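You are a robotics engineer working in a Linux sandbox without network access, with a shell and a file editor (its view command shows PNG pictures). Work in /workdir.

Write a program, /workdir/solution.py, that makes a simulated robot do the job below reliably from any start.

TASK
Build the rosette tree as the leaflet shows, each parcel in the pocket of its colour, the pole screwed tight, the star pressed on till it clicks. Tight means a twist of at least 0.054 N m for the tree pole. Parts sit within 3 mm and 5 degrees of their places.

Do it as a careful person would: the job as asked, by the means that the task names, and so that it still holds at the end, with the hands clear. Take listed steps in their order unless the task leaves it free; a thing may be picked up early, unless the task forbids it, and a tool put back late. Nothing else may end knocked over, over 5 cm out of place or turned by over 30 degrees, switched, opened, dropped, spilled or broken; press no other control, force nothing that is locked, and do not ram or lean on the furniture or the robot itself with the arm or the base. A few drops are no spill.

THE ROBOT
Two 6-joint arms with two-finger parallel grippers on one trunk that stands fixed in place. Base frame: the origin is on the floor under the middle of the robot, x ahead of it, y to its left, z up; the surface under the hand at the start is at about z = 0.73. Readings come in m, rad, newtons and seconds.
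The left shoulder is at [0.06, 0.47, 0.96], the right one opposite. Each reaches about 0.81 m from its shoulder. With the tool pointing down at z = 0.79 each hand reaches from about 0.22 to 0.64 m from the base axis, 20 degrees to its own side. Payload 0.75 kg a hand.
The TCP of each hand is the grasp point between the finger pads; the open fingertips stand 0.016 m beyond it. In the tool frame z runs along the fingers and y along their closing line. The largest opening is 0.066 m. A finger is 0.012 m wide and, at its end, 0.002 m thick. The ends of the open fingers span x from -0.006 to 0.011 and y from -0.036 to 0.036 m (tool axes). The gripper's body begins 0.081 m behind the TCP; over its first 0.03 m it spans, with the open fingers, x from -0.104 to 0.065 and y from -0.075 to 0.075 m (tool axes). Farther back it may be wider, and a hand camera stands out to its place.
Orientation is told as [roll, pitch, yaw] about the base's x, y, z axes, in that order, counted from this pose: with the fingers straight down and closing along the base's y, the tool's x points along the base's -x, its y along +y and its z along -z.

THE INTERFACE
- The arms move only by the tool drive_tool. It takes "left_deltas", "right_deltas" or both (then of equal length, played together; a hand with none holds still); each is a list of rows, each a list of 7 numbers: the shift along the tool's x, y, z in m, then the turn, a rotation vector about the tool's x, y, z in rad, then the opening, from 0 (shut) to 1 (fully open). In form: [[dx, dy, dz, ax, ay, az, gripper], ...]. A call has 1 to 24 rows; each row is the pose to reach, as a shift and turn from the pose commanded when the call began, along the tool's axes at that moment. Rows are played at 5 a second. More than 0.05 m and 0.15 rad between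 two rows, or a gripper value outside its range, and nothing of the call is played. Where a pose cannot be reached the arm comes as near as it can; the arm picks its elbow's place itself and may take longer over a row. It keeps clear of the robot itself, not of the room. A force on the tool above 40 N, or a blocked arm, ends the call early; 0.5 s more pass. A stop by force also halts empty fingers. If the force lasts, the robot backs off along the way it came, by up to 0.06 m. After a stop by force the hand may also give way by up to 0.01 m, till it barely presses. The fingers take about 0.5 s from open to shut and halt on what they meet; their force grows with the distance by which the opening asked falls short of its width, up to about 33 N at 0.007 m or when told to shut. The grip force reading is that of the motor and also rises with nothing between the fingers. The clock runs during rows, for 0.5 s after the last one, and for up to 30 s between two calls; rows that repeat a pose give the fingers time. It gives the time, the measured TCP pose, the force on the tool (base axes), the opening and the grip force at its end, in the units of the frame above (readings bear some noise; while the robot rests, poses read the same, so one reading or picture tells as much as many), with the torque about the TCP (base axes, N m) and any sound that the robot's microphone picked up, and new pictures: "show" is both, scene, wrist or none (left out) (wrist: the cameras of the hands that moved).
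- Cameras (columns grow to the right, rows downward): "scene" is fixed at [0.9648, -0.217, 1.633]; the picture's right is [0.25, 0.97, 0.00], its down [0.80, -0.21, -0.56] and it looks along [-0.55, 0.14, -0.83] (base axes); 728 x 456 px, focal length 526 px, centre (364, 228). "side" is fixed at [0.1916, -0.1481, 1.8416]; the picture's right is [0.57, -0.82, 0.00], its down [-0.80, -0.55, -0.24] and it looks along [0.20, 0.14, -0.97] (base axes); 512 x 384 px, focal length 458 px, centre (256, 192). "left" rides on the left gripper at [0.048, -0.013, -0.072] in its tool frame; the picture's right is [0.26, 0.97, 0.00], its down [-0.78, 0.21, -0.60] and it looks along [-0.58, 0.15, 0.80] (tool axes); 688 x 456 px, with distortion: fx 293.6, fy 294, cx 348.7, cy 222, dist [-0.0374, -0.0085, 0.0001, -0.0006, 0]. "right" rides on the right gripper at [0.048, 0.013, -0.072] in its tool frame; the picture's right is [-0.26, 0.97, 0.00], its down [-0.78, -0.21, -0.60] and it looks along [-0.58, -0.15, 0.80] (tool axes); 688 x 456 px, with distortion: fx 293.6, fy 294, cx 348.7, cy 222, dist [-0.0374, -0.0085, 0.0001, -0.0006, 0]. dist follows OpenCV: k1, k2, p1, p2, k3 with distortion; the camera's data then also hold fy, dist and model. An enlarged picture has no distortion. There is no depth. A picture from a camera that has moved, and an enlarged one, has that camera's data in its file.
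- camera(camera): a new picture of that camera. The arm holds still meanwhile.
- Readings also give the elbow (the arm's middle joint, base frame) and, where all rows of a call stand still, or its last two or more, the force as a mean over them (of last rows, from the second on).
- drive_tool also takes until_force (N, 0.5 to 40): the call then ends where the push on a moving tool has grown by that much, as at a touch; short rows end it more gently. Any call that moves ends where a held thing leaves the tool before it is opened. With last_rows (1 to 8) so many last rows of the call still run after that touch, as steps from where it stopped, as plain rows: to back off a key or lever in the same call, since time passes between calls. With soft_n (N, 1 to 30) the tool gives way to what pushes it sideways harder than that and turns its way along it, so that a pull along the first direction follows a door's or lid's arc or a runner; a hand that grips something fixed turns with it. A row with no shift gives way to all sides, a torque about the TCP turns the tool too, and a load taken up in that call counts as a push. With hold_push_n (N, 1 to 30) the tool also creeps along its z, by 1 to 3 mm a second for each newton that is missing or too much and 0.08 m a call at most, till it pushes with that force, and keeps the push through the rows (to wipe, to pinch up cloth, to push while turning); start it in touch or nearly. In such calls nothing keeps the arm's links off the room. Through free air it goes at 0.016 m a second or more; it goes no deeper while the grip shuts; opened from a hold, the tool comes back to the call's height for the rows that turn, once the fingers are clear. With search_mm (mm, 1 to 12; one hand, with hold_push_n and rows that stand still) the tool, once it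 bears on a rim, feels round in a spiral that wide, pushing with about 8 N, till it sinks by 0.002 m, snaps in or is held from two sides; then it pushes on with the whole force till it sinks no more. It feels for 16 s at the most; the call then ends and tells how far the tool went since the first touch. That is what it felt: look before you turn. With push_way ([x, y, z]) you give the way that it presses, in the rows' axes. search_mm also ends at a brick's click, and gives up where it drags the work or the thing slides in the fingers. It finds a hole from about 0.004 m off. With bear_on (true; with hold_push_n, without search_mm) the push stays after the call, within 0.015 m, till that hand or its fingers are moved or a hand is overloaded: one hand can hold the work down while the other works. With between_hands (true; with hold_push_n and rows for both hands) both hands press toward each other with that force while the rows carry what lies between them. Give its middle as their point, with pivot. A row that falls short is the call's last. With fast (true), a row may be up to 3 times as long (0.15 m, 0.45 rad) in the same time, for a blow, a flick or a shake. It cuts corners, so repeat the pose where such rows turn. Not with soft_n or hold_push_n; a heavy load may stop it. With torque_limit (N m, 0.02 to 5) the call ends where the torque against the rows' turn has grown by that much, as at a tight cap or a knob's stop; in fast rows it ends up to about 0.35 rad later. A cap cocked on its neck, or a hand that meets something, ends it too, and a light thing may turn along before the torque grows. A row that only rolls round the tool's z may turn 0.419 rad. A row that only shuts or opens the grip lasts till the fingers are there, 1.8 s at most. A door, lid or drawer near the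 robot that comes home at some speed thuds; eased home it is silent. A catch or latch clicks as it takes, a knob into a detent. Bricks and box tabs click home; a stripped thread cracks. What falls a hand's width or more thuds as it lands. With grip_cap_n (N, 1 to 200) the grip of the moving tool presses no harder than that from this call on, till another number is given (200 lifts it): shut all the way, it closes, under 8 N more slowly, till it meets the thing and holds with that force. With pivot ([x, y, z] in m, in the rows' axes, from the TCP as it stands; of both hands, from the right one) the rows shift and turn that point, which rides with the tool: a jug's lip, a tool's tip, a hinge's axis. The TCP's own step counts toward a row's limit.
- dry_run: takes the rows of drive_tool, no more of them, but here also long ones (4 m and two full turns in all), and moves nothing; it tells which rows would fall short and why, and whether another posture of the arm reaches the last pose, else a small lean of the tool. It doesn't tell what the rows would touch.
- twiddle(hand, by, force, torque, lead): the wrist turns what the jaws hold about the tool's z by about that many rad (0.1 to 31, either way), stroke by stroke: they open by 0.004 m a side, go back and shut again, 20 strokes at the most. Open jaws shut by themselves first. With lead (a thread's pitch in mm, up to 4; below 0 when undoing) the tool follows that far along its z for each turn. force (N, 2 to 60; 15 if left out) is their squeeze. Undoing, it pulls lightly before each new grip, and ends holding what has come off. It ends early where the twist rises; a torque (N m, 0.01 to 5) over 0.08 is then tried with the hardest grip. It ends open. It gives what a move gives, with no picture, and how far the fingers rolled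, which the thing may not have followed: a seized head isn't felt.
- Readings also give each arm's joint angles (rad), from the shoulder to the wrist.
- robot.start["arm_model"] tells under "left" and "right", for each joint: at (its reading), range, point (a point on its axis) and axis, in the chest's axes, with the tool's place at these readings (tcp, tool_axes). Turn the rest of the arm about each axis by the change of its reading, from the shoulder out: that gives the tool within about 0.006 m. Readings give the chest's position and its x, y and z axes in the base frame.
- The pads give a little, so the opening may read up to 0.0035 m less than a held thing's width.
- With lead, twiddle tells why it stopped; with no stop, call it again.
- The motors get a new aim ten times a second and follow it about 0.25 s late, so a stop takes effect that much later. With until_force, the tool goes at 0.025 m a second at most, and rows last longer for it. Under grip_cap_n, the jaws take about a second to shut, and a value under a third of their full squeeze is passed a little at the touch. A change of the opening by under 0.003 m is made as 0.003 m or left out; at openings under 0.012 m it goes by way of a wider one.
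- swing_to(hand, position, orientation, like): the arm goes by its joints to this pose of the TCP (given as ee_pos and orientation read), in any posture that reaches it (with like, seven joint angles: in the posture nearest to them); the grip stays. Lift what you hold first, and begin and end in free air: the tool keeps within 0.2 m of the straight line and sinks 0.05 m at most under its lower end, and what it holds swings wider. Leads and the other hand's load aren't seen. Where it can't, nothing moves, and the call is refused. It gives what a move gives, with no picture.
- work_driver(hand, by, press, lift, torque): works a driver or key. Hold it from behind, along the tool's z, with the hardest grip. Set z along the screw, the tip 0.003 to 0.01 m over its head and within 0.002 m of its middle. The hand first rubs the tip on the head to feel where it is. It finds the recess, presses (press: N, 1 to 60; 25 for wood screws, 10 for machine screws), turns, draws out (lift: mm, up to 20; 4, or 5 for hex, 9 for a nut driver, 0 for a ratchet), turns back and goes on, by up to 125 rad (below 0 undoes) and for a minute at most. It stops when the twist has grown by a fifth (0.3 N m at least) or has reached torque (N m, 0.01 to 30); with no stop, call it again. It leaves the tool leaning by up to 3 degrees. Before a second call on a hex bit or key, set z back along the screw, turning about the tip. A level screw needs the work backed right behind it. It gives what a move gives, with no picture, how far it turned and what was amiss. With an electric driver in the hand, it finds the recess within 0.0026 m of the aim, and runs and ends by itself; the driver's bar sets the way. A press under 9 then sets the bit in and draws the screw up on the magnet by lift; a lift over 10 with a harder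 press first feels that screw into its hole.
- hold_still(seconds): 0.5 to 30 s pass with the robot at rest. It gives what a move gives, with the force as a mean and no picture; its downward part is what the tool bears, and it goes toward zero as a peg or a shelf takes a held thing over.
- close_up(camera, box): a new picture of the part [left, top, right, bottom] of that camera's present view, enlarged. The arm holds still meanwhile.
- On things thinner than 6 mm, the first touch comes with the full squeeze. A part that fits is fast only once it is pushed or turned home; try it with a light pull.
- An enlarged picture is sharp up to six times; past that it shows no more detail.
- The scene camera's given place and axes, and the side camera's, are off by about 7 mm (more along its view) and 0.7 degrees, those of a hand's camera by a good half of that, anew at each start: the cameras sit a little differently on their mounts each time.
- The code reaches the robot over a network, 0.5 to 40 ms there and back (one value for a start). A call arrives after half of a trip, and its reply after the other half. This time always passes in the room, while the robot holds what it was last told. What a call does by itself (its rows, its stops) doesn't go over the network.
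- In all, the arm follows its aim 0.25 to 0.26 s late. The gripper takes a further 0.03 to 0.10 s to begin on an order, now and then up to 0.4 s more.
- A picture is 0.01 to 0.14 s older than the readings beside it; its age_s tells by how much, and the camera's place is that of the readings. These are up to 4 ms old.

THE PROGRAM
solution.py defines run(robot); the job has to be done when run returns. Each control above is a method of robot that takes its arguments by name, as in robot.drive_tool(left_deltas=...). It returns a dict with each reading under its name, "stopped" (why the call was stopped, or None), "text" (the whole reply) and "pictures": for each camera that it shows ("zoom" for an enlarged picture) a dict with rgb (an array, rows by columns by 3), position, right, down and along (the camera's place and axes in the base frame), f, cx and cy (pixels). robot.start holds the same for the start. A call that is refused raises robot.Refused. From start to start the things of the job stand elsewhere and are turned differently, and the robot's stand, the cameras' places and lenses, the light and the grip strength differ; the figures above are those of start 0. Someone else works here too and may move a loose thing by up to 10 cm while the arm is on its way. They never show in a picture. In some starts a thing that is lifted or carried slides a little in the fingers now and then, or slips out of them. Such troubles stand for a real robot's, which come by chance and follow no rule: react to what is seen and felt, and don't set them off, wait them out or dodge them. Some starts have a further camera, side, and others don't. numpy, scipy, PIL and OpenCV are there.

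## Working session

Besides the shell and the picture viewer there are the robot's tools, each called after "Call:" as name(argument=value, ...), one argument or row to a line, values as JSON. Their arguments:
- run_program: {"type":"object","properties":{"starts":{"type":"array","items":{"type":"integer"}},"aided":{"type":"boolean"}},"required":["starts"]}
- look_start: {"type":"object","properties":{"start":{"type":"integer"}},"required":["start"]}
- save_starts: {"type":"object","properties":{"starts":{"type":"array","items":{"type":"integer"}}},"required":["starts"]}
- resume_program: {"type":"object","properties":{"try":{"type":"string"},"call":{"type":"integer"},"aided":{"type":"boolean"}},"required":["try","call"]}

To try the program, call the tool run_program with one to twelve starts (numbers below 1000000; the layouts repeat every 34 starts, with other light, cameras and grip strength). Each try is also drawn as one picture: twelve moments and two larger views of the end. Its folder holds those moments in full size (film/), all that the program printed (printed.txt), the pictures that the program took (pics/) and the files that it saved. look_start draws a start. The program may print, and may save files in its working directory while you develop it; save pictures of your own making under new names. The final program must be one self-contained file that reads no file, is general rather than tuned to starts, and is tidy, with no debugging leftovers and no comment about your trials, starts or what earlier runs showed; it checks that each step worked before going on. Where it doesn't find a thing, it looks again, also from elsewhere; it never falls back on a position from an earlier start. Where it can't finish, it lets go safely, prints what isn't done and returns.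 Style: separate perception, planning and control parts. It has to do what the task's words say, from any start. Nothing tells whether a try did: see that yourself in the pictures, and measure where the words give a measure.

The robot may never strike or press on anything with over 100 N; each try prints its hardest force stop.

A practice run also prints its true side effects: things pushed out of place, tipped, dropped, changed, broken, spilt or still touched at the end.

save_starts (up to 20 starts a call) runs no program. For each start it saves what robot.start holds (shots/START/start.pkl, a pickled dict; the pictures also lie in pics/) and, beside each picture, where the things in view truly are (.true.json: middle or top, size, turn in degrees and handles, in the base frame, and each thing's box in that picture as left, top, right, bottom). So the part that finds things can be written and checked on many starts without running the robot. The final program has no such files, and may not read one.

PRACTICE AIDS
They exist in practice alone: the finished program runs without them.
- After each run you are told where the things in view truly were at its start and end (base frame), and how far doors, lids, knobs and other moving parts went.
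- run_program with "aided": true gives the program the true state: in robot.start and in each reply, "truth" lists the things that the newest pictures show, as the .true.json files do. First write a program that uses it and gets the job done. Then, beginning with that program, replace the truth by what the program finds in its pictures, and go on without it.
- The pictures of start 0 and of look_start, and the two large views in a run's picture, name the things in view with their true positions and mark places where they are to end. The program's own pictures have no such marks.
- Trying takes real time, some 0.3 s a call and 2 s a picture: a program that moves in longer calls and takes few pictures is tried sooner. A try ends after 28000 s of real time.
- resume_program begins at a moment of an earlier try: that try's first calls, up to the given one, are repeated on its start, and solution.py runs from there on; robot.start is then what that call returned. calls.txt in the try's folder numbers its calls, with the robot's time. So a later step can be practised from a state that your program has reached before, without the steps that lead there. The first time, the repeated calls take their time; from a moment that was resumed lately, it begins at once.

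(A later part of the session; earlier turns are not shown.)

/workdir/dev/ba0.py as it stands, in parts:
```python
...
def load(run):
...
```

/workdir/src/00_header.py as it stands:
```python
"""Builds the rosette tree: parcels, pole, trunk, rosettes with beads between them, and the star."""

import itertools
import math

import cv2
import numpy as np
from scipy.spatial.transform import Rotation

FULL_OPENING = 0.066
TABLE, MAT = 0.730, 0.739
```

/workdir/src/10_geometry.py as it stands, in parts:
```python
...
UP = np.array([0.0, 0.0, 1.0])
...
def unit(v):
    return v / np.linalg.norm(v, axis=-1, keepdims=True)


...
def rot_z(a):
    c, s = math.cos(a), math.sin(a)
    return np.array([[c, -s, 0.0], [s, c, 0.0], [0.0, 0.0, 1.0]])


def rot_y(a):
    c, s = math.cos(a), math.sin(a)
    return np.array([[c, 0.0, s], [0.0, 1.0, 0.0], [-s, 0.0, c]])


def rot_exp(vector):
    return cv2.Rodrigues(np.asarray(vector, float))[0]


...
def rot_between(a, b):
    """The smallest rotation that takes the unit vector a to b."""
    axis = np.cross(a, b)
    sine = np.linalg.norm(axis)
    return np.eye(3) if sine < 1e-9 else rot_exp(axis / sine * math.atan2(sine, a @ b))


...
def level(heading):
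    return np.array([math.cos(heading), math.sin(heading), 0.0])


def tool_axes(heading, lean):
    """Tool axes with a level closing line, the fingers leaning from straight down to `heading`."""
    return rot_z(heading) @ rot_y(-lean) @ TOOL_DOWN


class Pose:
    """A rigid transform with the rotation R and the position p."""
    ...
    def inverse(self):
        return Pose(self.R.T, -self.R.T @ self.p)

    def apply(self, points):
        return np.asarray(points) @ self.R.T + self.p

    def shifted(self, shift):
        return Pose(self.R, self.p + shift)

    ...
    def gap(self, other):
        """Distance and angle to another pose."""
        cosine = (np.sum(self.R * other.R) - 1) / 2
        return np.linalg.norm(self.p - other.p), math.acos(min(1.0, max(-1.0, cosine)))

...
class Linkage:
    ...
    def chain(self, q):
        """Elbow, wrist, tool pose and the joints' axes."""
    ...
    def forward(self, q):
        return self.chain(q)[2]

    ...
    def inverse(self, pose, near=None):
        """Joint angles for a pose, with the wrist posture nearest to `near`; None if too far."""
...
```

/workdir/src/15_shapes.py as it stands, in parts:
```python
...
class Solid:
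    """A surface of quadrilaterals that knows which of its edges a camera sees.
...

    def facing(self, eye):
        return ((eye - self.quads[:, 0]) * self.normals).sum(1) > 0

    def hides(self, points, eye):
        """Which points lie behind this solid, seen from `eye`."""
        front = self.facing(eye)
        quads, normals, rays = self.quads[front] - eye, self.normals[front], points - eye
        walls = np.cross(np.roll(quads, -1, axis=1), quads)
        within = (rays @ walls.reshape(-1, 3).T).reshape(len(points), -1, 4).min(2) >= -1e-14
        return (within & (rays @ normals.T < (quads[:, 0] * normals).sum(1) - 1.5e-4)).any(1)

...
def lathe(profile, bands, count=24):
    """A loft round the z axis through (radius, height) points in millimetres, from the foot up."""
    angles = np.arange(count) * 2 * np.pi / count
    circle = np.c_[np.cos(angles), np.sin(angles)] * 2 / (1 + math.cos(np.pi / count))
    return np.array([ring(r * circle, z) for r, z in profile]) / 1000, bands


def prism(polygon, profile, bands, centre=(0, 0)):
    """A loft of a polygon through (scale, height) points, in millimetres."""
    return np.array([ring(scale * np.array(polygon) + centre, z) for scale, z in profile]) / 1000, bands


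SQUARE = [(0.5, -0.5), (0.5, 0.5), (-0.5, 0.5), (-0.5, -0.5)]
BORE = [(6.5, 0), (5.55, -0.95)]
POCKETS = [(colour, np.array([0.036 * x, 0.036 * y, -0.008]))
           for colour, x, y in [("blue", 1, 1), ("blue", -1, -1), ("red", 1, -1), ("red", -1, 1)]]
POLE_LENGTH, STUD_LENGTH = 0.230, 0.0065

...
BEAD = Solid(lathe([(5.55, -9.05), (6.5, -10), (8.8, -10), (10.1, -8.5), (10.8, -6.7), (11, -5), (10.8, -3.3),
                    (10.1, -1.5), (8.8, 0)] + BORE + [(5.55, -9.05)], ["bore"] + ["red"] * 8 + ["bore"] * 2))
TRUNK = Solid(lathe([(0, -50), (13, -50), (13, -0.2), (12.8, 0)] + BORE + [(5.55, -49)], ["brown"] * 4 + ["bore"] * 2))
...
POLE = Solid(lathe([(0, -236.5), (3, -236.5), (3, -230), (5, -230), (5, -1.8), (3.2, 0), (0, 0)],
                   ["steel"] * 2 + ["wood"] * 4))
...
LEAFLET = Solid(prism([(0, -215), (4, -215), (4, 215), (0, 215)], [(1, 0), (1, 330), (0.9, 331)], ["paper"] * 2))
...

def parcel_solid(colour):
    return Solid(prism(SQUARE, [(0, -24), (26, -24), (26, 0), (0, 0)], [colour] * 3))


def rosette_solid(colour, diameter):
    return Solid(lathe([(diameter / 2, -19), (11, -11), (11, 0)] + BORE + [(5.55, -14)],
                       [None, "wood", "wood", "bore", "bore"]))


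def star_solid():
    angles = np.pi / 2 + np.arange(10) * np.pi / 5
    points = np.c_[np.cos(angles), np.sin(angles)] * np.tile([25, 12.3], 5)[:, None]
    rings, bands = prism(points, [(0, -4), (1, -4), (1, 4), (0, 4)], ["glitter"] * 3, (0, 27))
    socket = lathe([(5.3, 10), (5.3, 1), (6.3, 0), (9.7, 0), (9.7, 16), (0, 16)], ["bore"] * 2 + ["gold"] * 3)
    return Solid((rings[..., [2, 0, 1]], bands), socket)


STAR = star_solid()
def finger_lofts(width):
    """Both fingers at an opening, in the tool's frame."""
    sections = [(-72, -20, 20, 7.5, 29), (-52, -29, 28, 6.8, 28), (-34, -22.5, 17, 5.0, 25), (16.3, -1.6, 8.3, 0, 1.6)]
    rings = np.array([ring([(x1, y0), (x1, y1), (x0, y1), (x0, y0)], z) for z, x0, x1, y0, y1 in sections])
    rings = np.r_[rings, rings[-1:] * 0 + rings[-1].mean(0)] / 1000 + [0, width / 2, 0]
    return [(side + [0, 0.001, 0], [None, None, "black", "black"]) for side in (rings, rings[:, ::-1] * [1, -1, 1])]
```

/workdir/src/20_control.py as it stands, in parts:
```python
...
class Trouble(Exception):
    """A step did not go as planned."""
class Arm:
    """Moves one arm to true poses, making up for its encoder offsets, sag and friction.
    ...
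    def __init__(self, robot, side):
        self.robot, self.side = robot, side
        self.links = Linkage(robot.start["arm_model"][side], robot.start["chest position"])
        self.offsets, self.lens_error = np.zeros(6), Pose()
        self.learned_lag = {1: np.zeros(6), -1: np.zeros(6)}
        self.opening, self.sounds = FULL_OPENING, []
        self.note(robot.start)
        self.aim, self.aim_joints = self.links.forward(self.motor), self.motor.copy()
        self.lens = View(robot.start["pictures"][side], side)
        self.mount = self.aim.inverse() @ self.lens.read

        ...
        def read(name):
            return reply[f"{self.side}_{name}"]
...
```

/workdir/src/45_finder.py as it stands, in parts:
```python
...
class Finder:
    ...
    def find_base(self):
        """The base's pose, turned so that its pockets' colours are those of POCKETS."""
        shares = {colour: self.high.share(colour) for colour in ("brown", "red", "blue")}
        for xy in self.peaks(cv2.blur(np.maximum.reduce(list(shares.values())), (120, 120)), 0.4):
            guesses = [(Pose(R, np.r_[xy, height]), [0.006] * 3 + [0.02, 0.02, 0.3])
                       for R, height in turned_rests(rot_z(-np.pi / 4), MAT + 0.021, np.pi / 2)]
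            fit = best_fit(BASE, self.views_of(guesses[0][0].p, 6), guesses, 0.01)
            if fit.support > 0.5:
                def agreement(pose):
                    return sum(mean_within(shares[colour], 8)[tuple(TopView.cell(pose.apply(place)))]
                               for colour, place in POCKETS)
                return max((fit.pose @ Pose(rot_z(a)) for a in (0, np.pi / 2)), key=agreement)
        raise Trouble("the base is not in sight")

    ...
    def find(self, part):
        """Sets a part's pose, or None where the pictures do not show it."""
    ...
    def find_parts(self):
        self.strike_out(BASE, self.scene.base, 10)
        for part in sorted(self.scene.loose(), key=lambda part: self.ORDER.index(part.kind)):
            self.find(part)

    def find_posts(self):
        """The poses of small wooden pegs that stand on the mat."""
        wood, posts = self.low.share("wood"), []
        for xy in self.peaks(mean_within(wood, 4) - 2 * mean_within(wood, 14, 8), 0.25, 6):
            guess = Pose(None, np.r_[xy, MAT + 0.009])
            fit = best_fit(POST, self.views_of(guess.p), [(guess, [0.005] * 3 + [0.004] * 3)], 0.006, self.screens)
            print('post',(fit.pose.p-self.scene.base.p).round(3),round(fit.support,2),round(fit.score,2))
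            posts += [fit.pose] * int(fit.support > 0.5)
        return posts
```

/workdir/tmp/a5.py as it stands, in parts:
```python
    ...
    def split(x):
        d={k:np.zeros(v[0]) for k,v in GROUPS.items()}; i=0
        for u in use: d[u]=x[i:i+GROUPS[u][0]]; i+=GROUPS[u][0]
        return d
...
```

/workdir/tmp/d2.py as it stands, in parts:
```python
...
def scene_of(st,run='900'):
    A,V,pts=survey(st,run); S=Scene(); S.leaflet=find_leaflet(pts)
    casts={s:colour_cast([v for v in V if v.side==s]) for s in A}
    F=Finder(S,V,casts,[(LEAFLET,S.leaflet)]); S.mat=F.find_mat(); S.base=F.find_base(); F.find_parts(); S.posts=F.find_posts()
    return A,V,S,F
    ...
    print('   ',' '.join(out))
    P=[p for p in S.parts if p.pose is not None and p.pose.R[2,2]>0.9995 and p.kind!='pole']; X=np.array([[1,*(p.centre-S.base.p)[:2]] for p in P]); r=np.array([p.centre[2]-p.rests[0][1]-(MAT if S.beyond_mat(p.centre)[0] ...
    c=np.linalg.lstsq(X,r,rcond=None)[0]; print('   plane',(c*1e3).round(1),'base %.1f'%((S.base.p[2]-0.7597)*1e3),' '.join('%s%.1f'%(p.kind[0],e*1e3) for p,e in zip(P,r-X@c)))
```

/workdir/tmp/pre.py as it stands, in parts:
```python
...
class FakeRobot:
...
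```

```bash
cd /workdir && python3 - <<'E'
p='/workdir/src/45_finder.py'; s=open(p).read()
s=s.replace("            print('post',(fit.pose.p-self.scene.base.p).round(3),round(fit.support,2),round(fit.score,2))\n","")
s=s.replace("int(fit.support > 0.5)","int(fit.support > 0.6)").replace("MAT + 0.021","MAT + BASE_HEIGHT")
s=s.replace("np.r_[xy, MAT + 0.009]","np.r_[xy, self.scene.mat_top + 0.009]")
open(p,'w').write(s)
p='/workdir/src/15_shapes.py'; s=open(p).read()
s=s.replace("POLE_LENGTH, STUD_LENGTH = 0.230, 0.0065","BASE_HEIGHT, POLE_LENGTH, STUD_LENGTH = 0.022, 0.230, 0.0065")
s+='''

def slab(outline, y0, y1):
    """A part of the hand: an outline in the tool's x and z, drawn out along y."""
    rings, bands = prism(outline, [(0, y0), (1, y0), (1, y1), (0, y1)], [None] * 3, np.zeros(2))
    rings[[0, -1], :, :2] = rings[1, :, :2].mean(0)
    return rings[..., [0, 2, 1]], bands


def hand_body(side):
    """The fingers' rail, the motor and wrist, the hand's camera, and the bracket opposite."""
    camera = 13 if side == "right" else -13
    return Solid(slab([(-35, -72), (30, -72), (30, -102), (-35, -102)], -75, 75),
                 slab([(-35, -102), (35, -102), (35, -225), (-35, -225)], -40, 40),
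                 slab([(43, -71), (65, -71), (65, -93), (30, -105), (30, -90)], camera - 14, camera + 14),
                 slab([(-35, -95), (-95, -88), (-104, -93), (-113, -115), (-80, -135), (-35, -125)], -35, 35))
'''
s=s.replace('''    def facing(self, eye):''','''    def cloud(self, spacing):
        """Points all over the surface, about `spacing` apart."""
        points = []
        for a, b, c, d in self.quads:
            u, v = (np.linspace(0, 1, int(np.linalg.norm(spans, axis=1).max() / spacing) + 2)[:, None]
                    for spans in ([b - a, c - d], [d - a, c - b]))
            points.append(((a + u * (b - a)) * (1 - v[:, None]) + (d + u * (c - d)) * v[:, None]).reshape(-1, 3))
        points = np.concatenate(points)
        return points[np.unique(np.round(points / spacing / 0.7), axis=0, return_index=True)[1]]

    def facing(self, eye):''')
open(p,'w').write(s)
E
cat > src/42_parts.py <<'E'
# =============================================================================================
# The parts and where they are believed to be
# =============================================================================================

def block(half_x, half_y, low, high, corner=0):
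    """A box with rounded upright edges, from millimetres: its middle, half sizes and corner radius."""
    return (Pose(None, [0, 0, (low + high) / 2000]), np.array([half_x, half_y, (high - low) / 2]) / 1000, corner / 1000)


def drum(radius, low, high):
    return block(radius, radius, low, high, radius)


def turned_rests(rotation, height, period):
    return [(rot_z(a) @ rotation, height) for a in np.arange(0, period - 0.01, np.pi / 12)]


class Part:
    """A loose part, with the pose in which it is believed to be and how far that may be off.

    middle:  the point on its axis that is seen as its middle from above
    rests:   its ways to lie on a level surface, each a rotation and the height of the middle
    wobble:  how far it may tilt from those
    turns:   in how many ways round its axis it is taken and put
    blocks:  the room that it takes
    height:  by how much it makes the tree grow
    width:   how wide it is between the fingers, and `squeeze` the force that it bears there
    """

    rests, wobble, turns, size = [(np.eye(3), 0.005)], 0.004, 24, ""

    def __init__(self, colour):
        self.colour, self.name = colour, f"{self.size} {colour} {self.kind}".strip()
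        self.pose, self.spread, self.placed = None, None, False

    @property
    def centre(self):
        return self.pose.apply([0, 0, self.middle])

    def alike(self, pose):
        """The poses in which the part looks as it does in the given one."""
        return [pose @ Pose(rot_z(2 * np.pi * k / self.turns)) for k in range(self.turns)]

    def grasp(self, lean):
        """The tool's pose in the part's frame, for fingers that lean against its axis."""
        R, (pad, depth) = tool_axes(0, lean), self.contact(lean)
        return Pose(R, np.array([0, 0, -depth]) - R @ pad)

    def contact(self, lean):
        """The point between the pads, and how far under the part's top it is to be."""
        return [0.0035 + 0.003 * math.sin(lean), 0.001, 0.0123], self.depth


class Parcel(Part):
    kind, solid, blocks, turns = "parcel", PARCEL, [block(13, 13, -24, 0)], 4
    radius, middle, height, width, squeeze = 0.013, -0.012, 0.024, 0.026, 8
    rests = turned_rests(np.eye(3), 0.012, np.pi / 2)

    def contact(self, lean):
        return [0.004, 0.001, 0.010], 0.006


class Pole(Part):
    kind, solid, blocks, wobble = "pole", POLE, [drum(5, -236.5, 0)], 0.04
    radius, middle, height, width, squeeze = 0.005, -0.22, POLE_LENGTH, 0.010, 15
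    rests = [(np.eye(3), 0.017)]

    def contact(self, lean):
        return [0.0035, 0.001, 0.006], 0.11


class Trunk(Part):
    kind, solid, blocks = "trunk", TRUNK, [drum(13, -50, 0)]
    radius, middle, height, width, squeeze = 0.013, -0.025, 0.05, 0.026, 14
    rests = [(np.eye(3), 0.025)] + turned_rests(rot_y(np.pi / 2), 0.013, np.pi)

    def contact(self, lean):
        return [0.0035, 0.001, 0.008], 0.01


class Bead(Part):
    kind, solid, blocks = "bead", BEAD, [drum(11, -10, 0)]
    radius, middle, height, width, squeeze, depth = 0.010, -0.005, 0.01, 0.022, 8, 0.0045


class Rosette(Part):
    kind, middle, height, width, squeeze, depth = "rosette", -0.017, 0.015, 0.022, 1, 0.0058

    def __init__(self, rank):
        self.size = ["giant", "huge", "large", "medium", "small", "little", "tiny"][rank]
        super().__init__(["green", "cream"][rank % 2])
        radius, foot = 68 - 7.2 * rank, 24 - 0.6 * rank
        self.solid, self.blocks = rosette_solid(radius, foot), [drum(11, -15, 0), drum(radius, -foot, -11)]
        self.radius, self.rests = radius / 1000, [(np.eye(3), foot / 1000 + self.middle)]


class Star(Part):
    kind, solid, blocks, turns, wobble = "star", STAR, [drum(10, 0, 16), block(4, 24, 6, 52)], 2, 0.1
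    radius, middle, height, width, squeeze = 0.013, 0.008, 0.0135, 0.029, 14
    rests = turned_rests(rot_y(np.pi / 2 + 0.14), 0.0087, 2 * np.pi) + turned_rests(np.eye(3), 0.008, np.pi)

    def contact(self, lean):
        return [0.0025, 0.001, 0.006], -0.014


class Scene:
    """The workplace: the mat's corners, the leaflet, base, cup and small posts, and the parts in order."""

    def __init__(self):
        self.mat = self.leaflet = self.base = self.cup = None
        self.posts, self.pole = [], Pole("wooden")
        self.parts = [Parcel(colour) for colour, _ in POCKETS] + [self.pole, Trunk("brown")]
        for rank in range(7):
            self.parts += [Rosette(rank), Bead("red") if rank < 6 else Star("gold")]

    @property
    def mat_top(self):
        return self.base.p[2] - BASE_HEIGHT

    def loose(self):
        return [part for part in self.parts if not part.placed]

    def beyond_mat(self, point):
        """How far a point lies outside the mat, and the way out across the nearest edge."""
        outside = np.r_[self.mat[0] - point[:2], point[:2] - self.mat[1]]
        return outside.max(), level([np.pi, -np.pi / 2, 0, np.pi / 2][outside.argmax()])

    def resting_poses(self, part, xy):
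        """The ways in which a part can lie at a place, flat or leaning on the mat's edge, with their spreads."""
        (beyond, out), step, slack = self.beyond_mat(xy), MAT - TABLE, 0.004
        tilts = np.linspace(1.0, math.asin(min(0.8, step / (2 * part.radius))), 100)
        for rotation, height in part.rests:
            ways = [(0.0, 0.0)] * int(beyond < slack) + [(-step, 0.0)] * int(beyond > part.radius - slack)
            overhangs = step / np.tan(tilts) - part.radius * np.cos(tilts) + height * np.sin(tilts)
            if -slack < beyond < overhangs[-1] + slack:
                leaning = np.interp(beyond + slack * np.array([-1, 0, 1]), np.maximum.accumulate(overhangs), tilts)
                ways += [(part.radius * math.sin(tilt) - step, tilt) for tilt in leaning]
            for foot, tilt in ways:
                R, wobble = rot_exp(np.cross(UP, out) * tilt) @ rotation, part.wobble + tilt ** 2 / 2
                yield (Pose(R, np.r_[xy, self.mat_top + foot + height * math.cos(tilt)] - R[:, 2] * part.middle),
                       [0.006, 0.006, 0.003, wobble, wobble, 0.3])

    def seats(self, part):
        """The poses in which a part is where it belongs."""
        if part.kind == "parcel":
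            pockets = [self.base @ Pose(None, floor + UP * part.height) for colour, floor in POCKETS if colour == part.colour]
            return [pocket for pocket in pockets
                    if all(other.pose.gap(pocket)[0] > 0.03 for other in self.parts if other.placed)]
        if part.kind == "pole":
            return [self.base @ Pose(None, UP * POLE_LENGTH)]
        stack = self.parts[self.parts.index(self.pole) + 1:self.parts.index(part) + 1]
        depth = part.height if part.kind == "star" else POLE_LENGTH - sum(other.height for other in stack)
        return [Pose(rot_between(self.base.R[:, 2], self.pole.pose.R[:, 2]) @ self.base.R, self.pole.pose.apply(-UP * depth))]

    def screens(self):
        """The tall things that hide others."""
        return [(LEAFLET, self.leaflet)] + [(part.solid, part.pose) for part in self.parts if part.placed]

    def ground(self):
        """The table and the mat as blocks, and the deck on which the robot's arms stand."""
        half = (self.mat[1] - self.mat[0]) * 500
        return [(Pose(None, [0.6, 0, self.mat_top + TABLE - MAT]), block(1000, 1500, -200, 0)),
                (Pose(None, np.r_[self.mat.mean(0), self.mat_top]), block(*half, -200, 0)),
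                (Pose(None, [-0.11, 0, 0.845]), block(300, 1000, -300, 0))]

    def things(self, without=()):
        """All that stands on the table, as blocks with their frames."""
        fixed = [(self.leaflet @ Pose(None, [0.05, 0, 0]), block(50, 218, 0, 335)), (self.base, block(60, 60, -30, 0)),
                 (self.base, block(70, 70, -30, -10))] + [(post, drum(5, -20, 0)) for post in self.posts]
        return (fixed + [(self.cup, drum(15, -32, 0))] * (self.cup is not None)
                + [(part.pose, shape) for part in self.parts if part.pose and part not in without for shape in part.blocks])
E
python3 - <<'E'
p='/workdir/src/15_shapes.py'; s=open(p).read()
a=s.index('def parcel_solid'); b=s.index('def star_solid')
s=s[:a]+'''def rosette_solid(radius, foot):
    return Solid(lathe([(0, -15), (radius, -foot), (radius, 9 - foot), (11, -11), (11, 0)] + BORE + [(5.55, -14)],
                       [None, None, None, "wood", "wood", "bore", "bore"]))


'''+s[b:]
s=s.replace('POST = ','PARCEL = Solid(prism(SQUARE, [(0, -24), (26, -24), (26, 0), (0, 0)], ["paper"] * 3))\nPOST = ')
open(p,'w').write(s)
p='/workdir/src/45_finder.py'; s=open(p).read()
s=s.replace('''        for part in sorted(self.scene.loose(), key=lambda part: self.ORDER.index(part.kind)):
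            self.find(part)
''','''        for part in sorted(self.scene.loose(), key=lambda part: self.ORDER.index(part.kind)):
            self.find(part)
        if self.scene.cup is None and self.scene.pole.pose:
            self.scene.cup = Pose(None, np.r_[self.scene.pole.centre[:2], self.scene.mat_top + 0.032])
''')
open(p,'w').write(s)
E
cat > src/50_plan.py <<'E'
# =============================================================================================
# Planning: free room and routes
# =============================================================================================

class Room:
    """Blocks to keep clear of, each given with its frame."""

    def __init__(self, blocks):
        poses = [frame @ middle for frame, (middle, _, _) in blocks]
        self.R, self.p = np.array([pose.R for pose in poses]), np.array([pose.p for pose in poses])
        self.half, self.corner = (np.array([shape[k] for _, shape in blocks]) for k in (1, 2))

    def distances(self, points, which=slice(None)):
        corner = self.corner[which, None]
        x, y, z = np.moveaxis(np.abs((points - self.p[which, None]) @ self.R[which]) - self.half[which, None], 2, 0)
        x, y = x + corner, y + corner
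        side = np.hypot(np.maximum(x, 0), np.maximum(y, 0)) + np.minimum(np.maximum(x, y), 0) - corner
        return np.hypot(np.maximum(side, 0), np.maximum(z, 0)) + np.minimum(np.maximum(side, z), 0)

    def clearance(self, balls):
        """The least distance of any ball, given as place and radius, from any block."""
        rough = (self.distances(balls[::17, :3]) - balls[::17, 3]).min(1)
        return (self.distances(balls[:, :3], rough < rough.min() + 0.035) - balls[:, 3]).min()


class Figure:
    """An arm's hand at some opening, with its load, as balls that grow with their distance from the fingertips."""

    def __init__(self, arm, opening, load=None):
        self.arm = arm
        points = [arm.body, Solid(*finger_lofts(opening)).cloud(0.006)]
        if load:
            points.append(load[1].apply(load[0].solid.cloud(0.009)))
        points = np.concatenate(points)
        self.balls = np.c_[points, 0.035 * np.maximum(np.linalg.norm(points - [0, 0, 0.012], axis=1) - 0.025, 0)]

    def at(self, q):
        elbow, wrist, tool, _ = self.arm.links.chain(q)
        forearm = np.c_[np.linspace(wrist, elbow, 18), np.full(18, 0.04)]
        return np.r_[forearm, np.c_[tool.apply(self.balls[:, :3]), self.balls[:, 3]]]


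def arm_blocks(arm, q):
    """An arm as an obstacle for the other one."""
    elbow, wrist, tool, _ = arm.links.chain(q)
    return [(tool, block(35, 60, -75, 17, 25)), (tool @ Pose(None, [-0.024, 0, 0]), block(90, 75, -230, -70, 30)),
            (Pose(rot_between(UP, unit(elbow - wrist)), wrist), drum(45, -30, 330))]


def joint_runs(links, poses):
    """The joint angles along some poses, for each posture of the wrist that gets through them all."""
    for roll in (0.0, np.pi):
        run = [np.full(6, roll)]
        for pose in poses:
            run.append(links.inverse(pose, run[-1]))
            if run[-1] is None:
                return
        run = np.array(run[1:])
        if ((run > links.limits[:, 0] + 0.1) & (run < links.limits[:, 1] - 0.1)).all() and (np.abs(np.diff(run, axis=0)) < 1).all():
            yield run


def posture_cost(links, run):
    """Grows as the arm nears its full stretch or the wrist its straight pose, where it moves badly."""
    stretch = np.linalg.norm(np.array([links.chain(q)[1] for q in run]) - links.shoulder, axis=1).max()
    bend = np.abs(run[:, 4]).min() * (np.ptp(np.sign(run[:, 4])) == 0)
    if stretch > 0.598 or bend < 0.12:
        return np.inf
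    return (max(0, stretch - 0.56) / 0.022) ** 2 + (max(0, 0.5 - bend) / 0.2) ** 2 + 0.05 * (run[0, 3] ** 2 + run[0, 5] ** 2)


def route(figure, room, start, goal):
    """Joint waypoints from one posture to another that keep clear of the room."""
    links, lever = figure.arm.links, np.array([0.6, 0.6, 0.45, 0.2, 0.3, 0.13])
    stops = [start, goal]
    for q in (start, goal):
        tool = links.forward(q)
        shifts = [up * UP - back * level(q[0]) for up, back in [(0.05, 0), (0.12, 0.02), (0.22, 0.06), (0.03, 0.08), (0.1, 0.16)]]
        stops += [links.inverse(tool.shifted(shift), q) for shift in shifts] + [np.r_[q[0], -0.55, 1.7, q[3:]]]
    stops = [q for q in stops if q is not None and (q > links.limits[:, 0]).all() and (q < links.limits[:, 1]).all()]
    spare = [room.clearance(figure.at(q)) for q in stops[:2]]

    def length(a, b):
        return np.linalg.norm((b - a) * lever)

    @functools.cache
    def free(i, j):
        gone, whole = 0.0, length(stops[i], stops[j]) + 1e-9
        while gone < whole:
            q = stops[i] + (stops[j] - stops[i]) * gone / whole
            need = min(0.02, *(0.7 * c - 0.001 + 0.12 * length(q, end) for c, end in zip(spare, stops)))
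            clear = room.clearance(figure.at(q))
            if clear < need:
                return False
            gone += max(0.006, 0.6 * (clear - need))
        return True

    ways = [(0, *middle, 1) for count in range(4) for middle in itertools.permutations(range(2, len(stops)), count)]
    costs = np.array([[length(a, b) + 0.05 for a in stops] for b in stops])
    for way in sorted(ways, key=lambda way: costs[way[:-1], way[1:]].sum()):
        if all(free(i, j) for i, j in zip(way, way[1:])):
            return [stops[i] for i in way[1:]]
    raise Trouble(f"no free route for the {figure.arm.side} arm")
E
sed -i 's/^import itertools/import functools\nimport itertools/' src/00_header.py
sed -i 's/        self.mount = self.aim.inverse() @ self.lens.read/        self.mount = self.aim.inverse() @ self.lens.read\n        self.body = hand_body(side).cloud(0.012)/' src/20_control.py
python3 - <<'E'
p='/workdir/tmp/d2.py'; s=open(p).read(); s=s[:s.index("    P=[p for p")]; open(p,'w').write(s)
E
python3 tmp/d2.py 0 7 16 && python3 - <<'E'
exec(open('tmp/d2.py').read())
A,V,S,F=scene_of(7); a=A['right']; t=time.time(); f=Figure(a,0.04,(S.parts[6],Pose())); print(len(f.balls),len(a.body),time.time()-t)
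R=Room(S.things()+S.ground()); q=a.links.inverse(Pose(tool_axes(0.5,0.9),[0.4,-0.2,0.82])); t=time.time()
for k in range(100): c=R.clearance(f.at(q))
print(c,(time.time()-t)*10,'ms',len(R.p))
E
```

```text
Traceback (most recent call last):
  File "/workdir/tmp/d2.py", line 9, in <module>
    t=time.time(); A,V,S,F=scene_of(st); T=truth(st); out=[]
                           ~~~~~~~~^^^^
  File "/workdir/tmp/d2.py", line 5, in scene_of
    F=Finder(S,V,casts,[(LEAFLET,S.leaflet)]); S.mat=F.find_mat(); S.base=F.find_base(); F.find_parts(); S.posts=F.find_posts()
                                                                                         ~~~~~~~~~~~~^^
  File "<string>", line 123, in find_parts
  File "<string>", line 114, in find
  File "<string>", line 25, in best_fit
  File "<string>", line 87, in search
  File "<string>", line 77, in edges
  File "<string>", line 21, in __init__
  File "<string>", line 51, in hides
ValueError: cannot reshape array of size 0 into shape (0,newaxis,4)
```

```bash
cd /workdir && sed -i 's/reshape(len(points), -1, 4)/reshape(len(points), len(quads), 4)/' src/15_shapes.py && python3 tmp/d2.py 0 7 16 && python3 - <<'E'
exec(open('tmp/d2.py').read())
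A,V,S,F=scene_of(7); a=A['right']; t=time.time(); f=Figure(a,0.04,(S.parts[6],Pose())); print(len(f.balls),len(a.body),time.time()-t)
R=Room(S.things()+S.ground()); q=a.links.inverse(Pose(tool_axes(0.5,0.9),[0.4,-0.2,0.82])); t=time.time()
for k in range(100): c=R.clearance(f.at(q))
print(c,(time.time()-t)*10,'ms',len(R.p))
E
```

```text
0 9s base [ 0.525 -0.062  0.758] yaw 0.1 posts [array([-0.15 , -0.16 , -0.011])]
    bluep:0.87/4mm bluep:0.84/4mm redp:0.81/4mm redp:0.82/4mm woodp:0.69/-1mm browt:0.84/3mm gianr:0.88/3mm redb:0.71/4mm huger:0.52/4mm redb:0.74/4mm largr:0.81/4mm redb:0.72/5mm medir:0.57/4mm redb:0.69/197mm smalr:0.71/5mm/t9(10) redb:0.65/4mm littr:0.50/4mm/t9(9) redb:0.73/4mm tinyr:0.70/-1mm/t19(-1) golds:0.63/-1mm/t97(-1)
7 9s base [ 0.524 -0.211  0.762] yaw 0.0 posts [array([-0.15 , -0.16 , -0.012])]
    bluep:0.79/3mm bluep:0.70/3mm redp:0.88/3mm redp:0.81/3mm woodp:0.64/-1mm browt:0.82/2mm gianr:0.84/2mm redb:0.71/3mm huger:0.46/2mm/t7(8) redb:0.64/3mm largr:0.75/3mm redb:0.65/72mm medir:0.51/2mm redb:0.67/3mm/t33(31) smalr:0.66/3mm/t11(11) redb:0.67/2mm littr:0.62/2mm redb:0.63/3mm tinyr:0.64/-1mm golds:0.61/-1mm/t96(-1)
16 8s base [ 0.479 -0.061  0.758] yaw -0.2 posts [array([-0.151, -0.159, -0.011])]
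    bluep:0.83/6mm bluep:0.81/7mm redp:0.80/7mm redp:0.79/7mm woodp:0.72/-1mm browt:0.86/7mm gianr:0.85/8mm redb:0.68/7mm huger:0.54/5mm/t9(8) redb:0.60/7mm/t51(40) largr:0.79/6mm redb:0.58/7mm medir:0.65/7mm redb:0.66/8mm smalr:0.75/6mm redb:0.63/109mm/t0(40) littr:0.63/7mm redb:0.70/7mm tinyr:0.75/-1mm golds:0.77/-1mm/t97(-1)
2373 904 0.009445428848266602
0.015147473280588207 1.148850917816162 ms 36
```

```bash
cd /workdir && python3 - <<'E'
p='/workdir/src/42_parts.py'; s=open(p).read()
s=s.replace('''    width:   how wide it is between the fingers, and `squeeze` the force that it bears there
''','''    width:   how wide it is between the fingers, and `squeeze` the force that it bears there
    leans:   angles between its axis and the fingers at which it can be held, each with a cost
''').replace('''0.004, 24, ""
''','''0.004, 24, ""
    leans = {0.92: 0, 0.78: 0, 0.65: 0.3, 1.05: 0.5, 1.25: 1, 0.4: 0.5, 0.15: 0.5, -0.15: 1, -0.45: 2, -0.7: 3, -0.85: 3}
''').replace('''    rests = turned_rests(np.eye(3), 0.012, np.pi / 2)
''','''    rests = turned_rests(np.eye(3), 0.012, np.pi / 2)
    leans = {0.35: 0, 0.6: 0.3, 0.1: 0.5, 0.85: 1, -0.25: 1.5, -0.55: 3}
''').replace("    rests = [(np.eye(3), 0.017)]\n","    rests, leans = [(np.eye(3), 0.017)], {1.4: 0, 1.2: 1}\n")
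s=s.replace('''    kind, solid, blocks, turns, wobble = "star", STAR, [drum(10, 0, 16), block(4, 24, 6, 52)], 2, 0.1
''','''    kind, solid, turns, wobble = "star", STAR, 2, 0.1
    blocks = [drum(10, 0, 16), block(4, 15, 6, 28), block(4, 24, 28, 52)]
''').replace('''0.0087, 2 * np.pi) + turned_rests(np.eye(3), 0.008, np.pi)
''','''0.0108, 2 * np.pi) + turned_rests(np.eye(3), 0.008, np.pi)
    leans = {1.4: 0, 1.57: 0.3, 1.15: 1, -1.4: 1, -1.57: 1.3, -1.15: 2}
''').replace("[0.0025, 0.001, 0.006], -0.014","[0.003, 0.001, 0.009], -0.014")
s=s.replace('''    def things(self, without=()):
        """All that stands on the table, as blocks with their frames."""
        fixed = [(self.leaflet @ Pose(None, [0.05, 0, 0]), block(50, 218, 0, 335)), (self.base, block(60, 60, -30, 0)),
                 (self.base, block(70, 70, -30, -10))] + [(post, drum(5, -20, 0)) for post in self.posts]
        return (fixed + [(self.cup, drum(15, -32, 0))] * (self.cup is not None)
                + [(part.pose, shape) for part in self.parts if part.pose and part not in without for shape in part.blocks])
''','''    def tree(self):
        """The base and what has been put on it, as blocks with their frames."""
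        return [(self.base, block(60, 60, -30, 0)), (self.base, block(70, 70, -30, -10))] + [
            shape for part in self.parts if part.placed for shape in part.blocks_at(part.pose)]

    def things(self, but=None):
        """All else that stands on the table."""
        fixed = [(self.leaflet @ Pose(None, [0.05, 0, 0]), block(50, 218, 0, 335))]
        fixed += [(post, drum(5, -20, 0)) for post in self.posts] + [(self.cup, drum(15, -32, 0))] * bool(self.cup)
        return fixed + [shape for part in self.loose() if part.pose and part is not but for shape in part.blocks_at(part.pose)]
''').replace('''    def alike(self, pose):''','''    def blocks_at(self, pose):
        return [(pose, shape) for shape in self.blocks]

    def alike(self, pose):''')
open(p,'w').write(s)
E
cat > src/55_choose.py <<'E'
# =============================================================================================
# Planning: which hand takes and puts a part, and how
# =============================================================================================

Run = collections.namedtuple("Run", "cost arm lean poses joints")
Run.__doc__ = "A way for the tool through some poses that has been found reachable and free."

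HOVER, BACK_OFF, GAP = 0.06, 0.055, 0.014


def cheapest(runs):
    return min(filter(None, runs), key=lambda run: run.cost, default=None)


def backed_off(tool, distance=BACK_OFF):
    return tool.shifted(-distance * tool.R[:, 2])


class Planner:
    def __init__(self, scene, arms):
        self.scene, self.arms = scene, arms

    def room(self, but=None, more=()):
        return Room([*self.scene.ground(), *self.scene.tree(), *self.scene.things(but), *more])

    @staticmethod
    def best_run(arm, lean, candidates, opening, near, apart):
        """The best of some lists of poses; the hand may graze the blocks `near` and shuns those `apart`."""
        rated = [Run(posture_cost(arm.links, joints), arm, lean, poses, joints)
                 for poses in candidates for joints in joint_runs(arm.links, poses)]
        figure, near, apart, best = Figure(arm, opening), Room(near), Room(apart), None
        for run in sorted(rated, key=lambda run: run.cost):
            if run.cost >= (best.cost if best else 20):
                break
            least = 0.02
            for balls in map(figure.at, run.joints[::-1]):
                least = min(least, apart.clearance(balls))
                if least < 0.002 or near.clearance(balls) < -0.0025:
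                    break
            else:
                best = cheapest([best, run._replace(cost=run.cost + ((0.02 - least) / 0.008) ** 2)])
        return best

    def take(self, arm, part, lean, poses):
        """The best way down to a part that lies, or is to lie, in one of some poses."""
        scene, grasps = self.scene, [pose @ part.grasp(lean) for lying in poses for pose in part.alike(lying)]
        if part.kind == "pole":
            candidates = [[backed_off(grasp), grasp.shifted(UP * HOVER), grasp] for grasp in grasps]
        else:
            candidates = [[grasp.shifted(UP * HOVER * share) for share in (1, 0.35, 0)] for grasp in grasps]
        run = self.best_run(arm, lean, candidates, part.width + GAP, scene.ground() + part.blocks_at(poses[0]),
                            scene.tree() + scene.things(part))
        return run and run._replace(cost=run.cost + part.leans[lean])

    def put(self, arm, part, hold):
        """The best way for a hand that holds a part as given to bring it to its seat and to leave it."""
        scene, candidates = self.scene, []
        if part.kind == "pole":
            return self.stroke(arm, hold)
        for seat in scene.seats(part):
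            rise = 0.04 if part.kind == "parcel" else scene.pole.pose.p[2] - seat.p[2] + part.height + 0.025
            for tool in (pose @ hold.inverse() for pose in part.alike(seat)):
                candidates.append([tool.shifted(seat.R[:, 2] * rise * share) for share in (1, 0.6, 0.3, 0)] + [backed_off(tool)])
        return self.best_run(arm, None, candidates, part.width + GAP, scene.ground() + scene.tree(), scene.things(part))

    def stroke(self, arm, hold):
        """The longest good clockwise turn of the hand round the standing pole."""
        scene, pole = self.scene, self.scene.pole
        tools = [pose @ hold.inverse() for pose in pole.alike(scene.seats(pole)[0])][::-1] * 2
        for count in range(7, 2, -1):
            candidates = [[tools[k].shifted(UP * 0.04)] + tools[k:k + count] for k in range(pole.turns)]
            run = self.best_run(arm, None, candidates, pole.width + GAP, scene.ground(), scene.tree() + scene.things(pole))
            if run and run.cost < 15 - 1.5 * count:
                return run._replace(cost=run.cost + 1.5 * (7 - count))

    def choose(self, parts):
        """Which of some parts that are alike to take, how, and where to put it down if it cannot go straight on."""
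        first = parts[0]
        puts = {(arm, lean): self.put(arm, first, first.grasp(lean).inverse()) for arm in self.arms for lean in first.leans}
        puts = {style: run.cost for style, run in puts.items() if run}
        ways = [(run.cost + cost, part, run) for part in parts for (arm, lean), cost in puts.items()
                if (run := self.take(arm, part, lean, [part.pose]))]
        cost, part, run = min(ways, key=lambda way: way[0], default=(np.inf, None, None))
        if cost < 9:
            return part, run, None
        for other in parts:
            relay = self.relay(other, puts, cost)
            if relay:
                return other, *relay
        if run is None:
            raise Trouble(f"no hand can take the {first.name} and bring it to its place")
        return part, run, None

    def spots(self, part):
        """Poses in which a part can lie on free mat, those with most room first."""
        low, high = self.scene.mat + np.array([[1], [-1]]) * (part.radius + 0.02)
        grid = np.mgrid[low[0]:high[0]:0.02, low[1]:high[1]:0.02].reshape(2, -1).T
        points = np.c_[grid, np.full(len(grid), self.scene.mat_top + 0.004)]
        size = max(np.linalg.norm(part.solid.quads - [0, 0, part.middle], axis=2).max() - 0.004, 0.012)
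        spare = Room(self.scene.tree() + self.scene.things(part)).distances(points).min(0) - size
        for k in np.argsort(-np.minimum(spare, 0.05), kind="stable")[:np.sum(spare > 0.006)]:
            yield [Pose(R, points[k] + UP * (height - 0.004) - R[:, 2] * part.middle)
                   for R, height in part.rests[::4] if height == part.rests[0][1]]

    def relay(self, part, puts, limit):
        """A way to take a part and a spot for it, from which it can be taken again for its seat."""
        takes = [self.take(arm, part, lean, [part.pose]) for arm in self.arms for lean in part.leans]
        takes = sorted(filter(None, takes), key=lambda run: run.cost)[:4]
        styles, best, tried = sorted(puts, key=lambda style: puts[style] + part.leans[style[1]])[:3], None, []
        for poses in self.spots(part) if takes else ():
            if any(pose.gap(poses[0])[0] < 0.035 for pose in tried):
                continue
            tried.append(poses[0])
            for pose in poses:
                onward = min((run.cost + puts[arm, lean] for arm, lean in styles
                              if (run := self.take(arm, part, lean, [pose]))), default=np.inf)
                for take in takes:
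                    if 3 + onward + take.cost / 2 < limit and (down := self.take(take.arm, part, take.lean, [pose])):
                        cost = 3 + onward + (take.cost + down.cost) / 2
                        limit, best = (cost, (take, pose)) if cost < limit else (limit, best)
            if best and limit < 6 + len(tried) / 4:
                break
        return best
E
sed -i 's/^import functools/import collections\nimport functools/' src/00_header.py
cat > tmp/p1.py <<'E'
exec(open('tmp/d2.py').read())
def cached_scene(st):
    fn=f'tmp/scene{st}.pkl'
    A={s:Arm(FakeRobot(st),s) for s in('left','right')}
    if not os.path.exists(fn):
        _,V,S,F=scene_of(st); pk=lambda p:p and (p.R,p.p)
        pickle.dump(dict(mat=S.mat,fixed=[pk(x) for x in(S.leaflet,S.base,S.cup)],posts=[pk(x) for x in S.posts],parts=[(pk(p.pose),p.spread) for p in S.parts]),open(fn,'wb'))
    d=pickle.load(open(fn,'rb')); S=Scene(); S.mat=d['mat']; S.leaflet,S.base,S.cup=[Pose(*x) for x in d['fixed']]; S.posts=[Pose(*x) for x in d['posts']]
    for p,(x,sp) in zip(S.parts,d['parts']): p.pose=Pose(*x); p.spread=sp
    return A,S
def head(R): return np.degrees(math.atan2(R[1,1],R[0,1]))-90
if sys.argv[0].endswith('p1.py'):
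  for st in map(int,sys.argv[1:]):
    A,S=cached_scene(st); P=Planner(S,list(A.values())); out=[]; t=time.time()
    for part in S.parts:
        for k in range(3):
            twins=[p for p in S.loose() if p.name==part.name]; t1=time.time()
            try: p,run,spot=P.choose(twins)
            except Trouble as e: out.append('\n!! %s %s\n'%(e,part.centre.round(3))); break
            p.pose,part.pose=part.pose,p.pose
            s='%s:%s%.2f/%.1f'%(part.name.split()[0][:3]+part.kind[0],run.arm.side[0].upper(),run.lean,run.cost)
            if spot is None:
                put=P.put(run.arm,part,part.grasp(run.lean).inverse()); out.append(s+'+%.1f'%put.cost+('(n%d)'%(len(put.poses)-2) if part.kind=='pole' else '')); break
            out.append('[%s %s>%s %.0fs]'%(s,part.centre[:2].round(2),spot.p[:2].round(2),time.time()-t1)); part.pose=spot
        part.pose=S.seats(part)[0]; part.placed=True
    print(st,'%.0fs'%(time.time()-t),' '.join(out))
E
python3 tmp/p1.py 0 2 3 7 15 16 17 18
```

```text
0 8s blup:R0.35/0.4+0.1 blup:R0.35/1.4+0.1 redp:R0.35/0.0+0.4 redp:R0.35/0.0+0.5 woop:R1.40/0.0+0.1(n6) brot:L1.25/1.1+0.2 giar:L1.05/0.6+0.6 redb:R0.92/0.1+0.1 hugr:R0.92/0.2+0.1 redb:R0.78/0.1+0.0 larr:R0.92/0.1+0.1 redb:R0.78/0.2+0.0 medr:R0.78/0.1+0.0 redb:L1.05/0.7+0.3 smar:R0.92/0.0+0.1 redb:L1.05/0.6+0.2 litr:L1.05/0.5+0.2 redb:L0.92/0.0+0.7 tinr:R0.78/0.2+0.0 gols:R1.57/1.4+0.1
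2 8s blup:R0.35/0.0+0.1 
!! no hand can take the blue parcel and bring it to its place [ 0.612 -0.047  0.748]
 redp:L0.35/0.0+0.3 redp:L0.60/0.3+0.1 woop:R1.40/0.0+0.2(n6) brot:L0.92/0.2+0.7 giar:L0.92/0.2+0.1 redb:L0.92/0.0+0.1 hugr:R0.92/0.2+0.1 redb:L0.92/0.1+0.1 larr:R0.92/0.1+0.1 redb:R0.92/0.1+0.1 medr:L0.92/0.1+0.1 redb:R0.78/0.2+0.0 smar:R0.92/0.0+0.1 redb:L0.78/0.1+0.1 litr:L0.92/0.0+0.0 redb:L0.92/0.0+0.0 tinr:R0.78/0.1+0.0 gols:R1.40/0.1+0.2
3 9s blup:R0.35/0.0+0.1 blup:R0.35/0.1+0.1 redp:L0.35/0.0+0.3 redp:L0.35/0.1+0.3 woop:R1.40/0.0+0.2(n6) brot:L1.05/0.6+0.1 giar:L0.92/0.1+0.1 redb:R0.92/0.1+0.1 hugr:R0.92/0.2+0.1 redb:L0.92/0.1+0.1 larr:R0.78/0.2+0.1 redb:L0.92/0.1+0.1 medr:L0.92/0.1+0.1 redb:L0.92/0.0+0.1 smar:R0.92/0.0+0.1 redb:R0.78/0.2+0.0 litr:L0.92/0.0+0.0 redb:L0.92/0.3+0.0 tinr:R0.78/0.0+0.0 gols:R-1.57/3.8+0.2
7 11s blup:R0.35/0.2+0.0 blup:R0.35/0.4+0.0 redp:R0.35/0.3+0.0 redp:R0.35/1.0+0.0 woop:R1.40/0.0+0.0(n6) [brot:R-0.45/7.2 [ 0.62 -0.15]>[ 0.33 -0.04] 1s] brot:R0.92/0.1+0.1 
!! no hand can take the giant green rosette and bring it to its place [0.607 0.13  0.748]
 redb:R0.92/0.1+0.1 hugr:R0.92/0.2+0.1 redb:R0.78/0.1+0.1 larr:R0.92/0.0+0.1 redb:R0.78/0.2+0.1 medr:R0.78/0.2+0.1 redb:R0.78/0.2+0.1 smar:R0.92/0.1+0.1 redb:R0.78/0.3+0.1 litr:R0.78/0.1+0.1 [redb:L0.78/0.2 [0.43 0.14]>[ 0.33 -0.18] 1s] redb:R0.78/0.3+0.1 tinr:R0.78/0.0+0.0 gols:R1.40/0.5+0.1
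15 7s blup:R0.35/0.0+0.1 blup:R0.35/0.4+0.1 redp:R0.35/0.1+0.2 redp:R0.35/0.4+0.2 woop:R1.40/0.0+0.1(n6) brot:L1.25/1.1+0.2 giar:L1.05/0.6+0.4 redb:R0.92/0.1+0.1 hugr:R0.92/0.2+0.1 redb:R0.78/0.1+0.0 larr:R0.78/0.2+0.0 redb:R0.78/0.2+0.0 medr:L1.05/0.6+0.2 redb:R0.78/0.2+0.0 smar:R0.92/0.0+0.1 redb:L0.92/0.0+0.6 litr:L0.92/0.0+0.6 redb:L0.92/0.0+0.4 tinr:R0.78/0.0+0.0 gols:R-1.57/2.6+0.2
16 10s blup:R0.35/0.1+0.1 blup:R0.35/0.6+0.1 redp:R0.35/0.0+0.0 redp:R0.35/0.1+0.0 woop:R1.40/0.0+0.1(n6) brot:L0.92/0.2+0.5 giar:L0.92/0.2+0.1 redb:L0.92/0.0+0.1 hugr:R0.92/0.1+0.1 redb:L0.92/0.1+0.1 larr:R0.92/0.0+0.1 redb:L0.92/0.2+0.1 medr:L0.92/0.1+0.0 redb:R0.92/0.1+0.1 smar:R0.78/0.1+0.1 redb:R0.78/0.2+0.1 litr:L0.92/0.0+0.0 redb:L1.05/0.7+0.1 tinr:R0.78/0.2+0.0 gols:R1.40/0.2+0.2
17 10s blup:R0.35/0.0+0.1 blup:R0.35/0.1+0.1 redp:R0.35/0.2+0.0 redp:R0.60/1.3+0.1 woop:R1.40/0.0+0.0(n6) [brot:L0.92/0.1 [0.6  0.05]>[ 0.33 -0.19] 0s] brot:R0.92/0.0+0.1 giar:L1.05/0.6+4.5 redb:R0.92/0.0+0.1 hugr:R0.92/0.2+0.1 redb:R0.78/0.1+0.1 larr:R0.92/0.1+0.1 redb:R0.78/0.2+0.1 medr:R0.92/0.6+0.1 redb:R0.92/0.8+0.1 smar:R0.92/0.0+0.1 [redb:L0.78/0.2 [0.48 0.3 ]>[ 0.32 -0.17] 1s] redb:R0.78/0.1+0.0 litr:L1.05/0.5+2.9 
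!! no hand can take the red bead and bring it to its place [ 0.617 -0.103  0.748]
 tinr:R0.78/0.0+0.0 
!! no hand can take the gold star and bring it to its place [ 0.345 -0.279  0.751]

18 7s blup:L0.85/1.3+0.1 blup:R0.85/7.8+0.3 redp:L0.35/0.0+0.3 redp:L0.35/0.0+0.3 woop:R1.40/0.0+3.2(n4) brot:L0.92/0.2+0.4 giar:L0.92/0.2+0.1 redb:L0.92/0.0+0.1 hugr:R1.05/0.6+1.1 redb:L0.92/0.0+0.1 larr:R1.05/0.7+1.0 redb:L0.92/0.0+0.1 medr:L0.92/0.1+0.1 redb:L0.92/0.1+0.1 smar:R1.05/0.5+0.7 redb:L0.78/0.3+0.1 litr:L0.92/0.0+0.0 redb:L0.92/0.6+0.0 tinr:R1.05/0.5+0.3 gols:R1.57/0.5+2.5
```

```bash
cd /workdir && cat > tmp/p2.py <<'E'
exec(open('tmp/p1.py').read())
def top(S,centre=None,half=0.2,scale=2000,balls=None):
    c=np.array(S.base.p[:2] if centre is None else centre[:2]); n=int(2*half*scale); im=np.full((n,n,3),255,np.uint8)
    g=np.stack(np.meshgrid(np.linspace(half,-half,n//2),np.linspace(half,-half,n//2),indexing='ij'),-1)+c
    R=Room(S.tree()+S.things()); H=np.zeros(g.shape[:2])
    for z in (0.735,0.743,0.748,0.755,0.77,0.80,0.85,0.95): H[R.distances(np.c_[g.reshape(-1,2),np.full(g.size//2,z)]).min(0).reshape(H.shape)<0]=z-0.7
    im=cv2.applyColorMap((np.sqrt(H/0.25)*255).astype(np.uint8),cv2.COLORMAP_VIRIDIS); im=cv2.resize(im,(n,n),interpolation=cv2.INTER_NEAREST)
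    px=lambda p:(int((c[1]+half-p[1])*scale),int((c[0]+half-p[0])*scale))
    cv2.rectangle(im,px(S.mat[0]),px(S.mat[1]),(200,200,200),1)
    if balls is not None:
        for b in balls[18:]: cv2.circle(im,px(b),0,(0,0,255),-1)
    return im
def why(P,part,leans=None):
    S=P.scene; blocks=S.ground()+part.blocks_at(part.pose); n=len(blocks); blocks+=S.tree()+S.things(part); R=Room(blocks); res=[]
    for arm in P.arms:
        f=Figure(arm,part.width+GAP)
        for lean in leans or part.leans:
            for k,pose in enumerate(part.alike(part.pose)):
                g=pose@part.grasp(lean)
                for run in joint_runs(arm.links,[g.shifted(UP*h) for h in(0.06,0.02,0)]):
                    D=np.array([(R.distances(b[:,:3])-b[:,3]).min(1) for b in map(f.at,run)]).min(0); D[:n]+=0.0045
                    res.append((D.min()-0.002,posture_cost(arm.links,run),arm.side,lean,round(head(g.R)),R.p[D.argmin()].round(3),f.at(run[-1])))
    res.sort(key=lambda r:-r[0]); seen=set()
    for r in res:
        if (r[2],r[3],r[1]<99) not in seen and len(seen)<7: seen.add((r[2],r[3],r[1]<99)); print('   %.1f mm cost %.1f'%(r[0]*1e3,r[1]),*r[2:6])
    return res[0][-1] if res else None
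if sys.argv[0].endswith('p2.py'):
  ims=[]
  for st,name,xy in((2,'blue parcel',(0.612,-0.047)),(17,'red bead',(0.617,-0.103)),(17,'gold star',(0.345,-0.279)),(7,'giant green rosette',(0.607,0.13))):
    A,S=cached_scene(st); P=Planner(S,list(A.values())); part=min([p for p in S.parts if p.name==name],key=lambda p:np.linalg.norm(p.centre[:2]-xy)); print(st,name)
    if st==7:
        for p in S.parts[:6]: p.pose=S.seats(p)[0]; p.placed=True
    b=why(P,part); ims.append(top(S,part.centre,0.15,2000,b) if st!=7 else top(S,[0.5,-0.15],0.375,800,b))
  grid(ims,2)
E
python3 tmp/p2.py
```

```text
2 blue parcel
17 red bead
   3.6 mm cost 0.4 right 0.65 -3 [ 0.573 -0.115  0.642]
   -3.3 mm cost 0.7 right 0.78 12 [ 0.519 -0.116  0.749]
   -5.5 mm cost 0.9 right -0.45 -138 [ 0.603 -0.22   0.861]
   -7.3 mm cost 0.2 right 0.92 72 [ 0.603 -0.22   0.861]
   -8.1 mm cost 0.3 right -0.7 -123 [ 0.519 -0.116  0.749]
   -11.2 mm cost 0.2 right 1.05 57 [ 0.519 -0.116  0.749]
   -11.7 mm cost 0.4 right -0.85 -123 [ 0.519 -0.116  0.749]
17 gold star
   -4.3 mm cost 0.3 right -1.15 -257 [ 0.367 -0.274  0.74 ]
   -4.5 mm cost 0.1 right 1.15 -77 [ 0.367 -0.274  0.74 ]
   -5.1 mm cost 0.3 right 1.4 -77 [ 0.367 -0.274  0.74 ]
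   -5.3 mm cost 0.4 right -1.4 -257 [ 0.367 -0.274  0.74 ]
   -5.8 mm cost 0.4 right -1.57 -257 [ 0.367 -0.274  0.74 ]
   -6.3 mm cost 0.5 right 1.57 -77 [ 0.367 -0.274  0.74 ]
7 giant green rosette
   3.8 mm cost 0.2 left 1.05 -1 [0.607 0.13  0.747]
   3.4 mm cost 0.3 left 0.92 -76 [0.607 0.13  0.747]
   3.4 mm cost inf left 0.92 -31 [0.607 0.13  0.747]
   3.0 mm cost 0.1 left 0.78 -76 [0.607 0.13  0.747]
   3.0 mm cost inf left 0.78 -31 [0.607 0.13  0.747]
   2.9 mm cost 0.2 left -0.85 -241 [0.607 0.13  0.747]
   2.7 mm cost 0.8 left 0.65 -31 [0.607 0.13  0.747]
```

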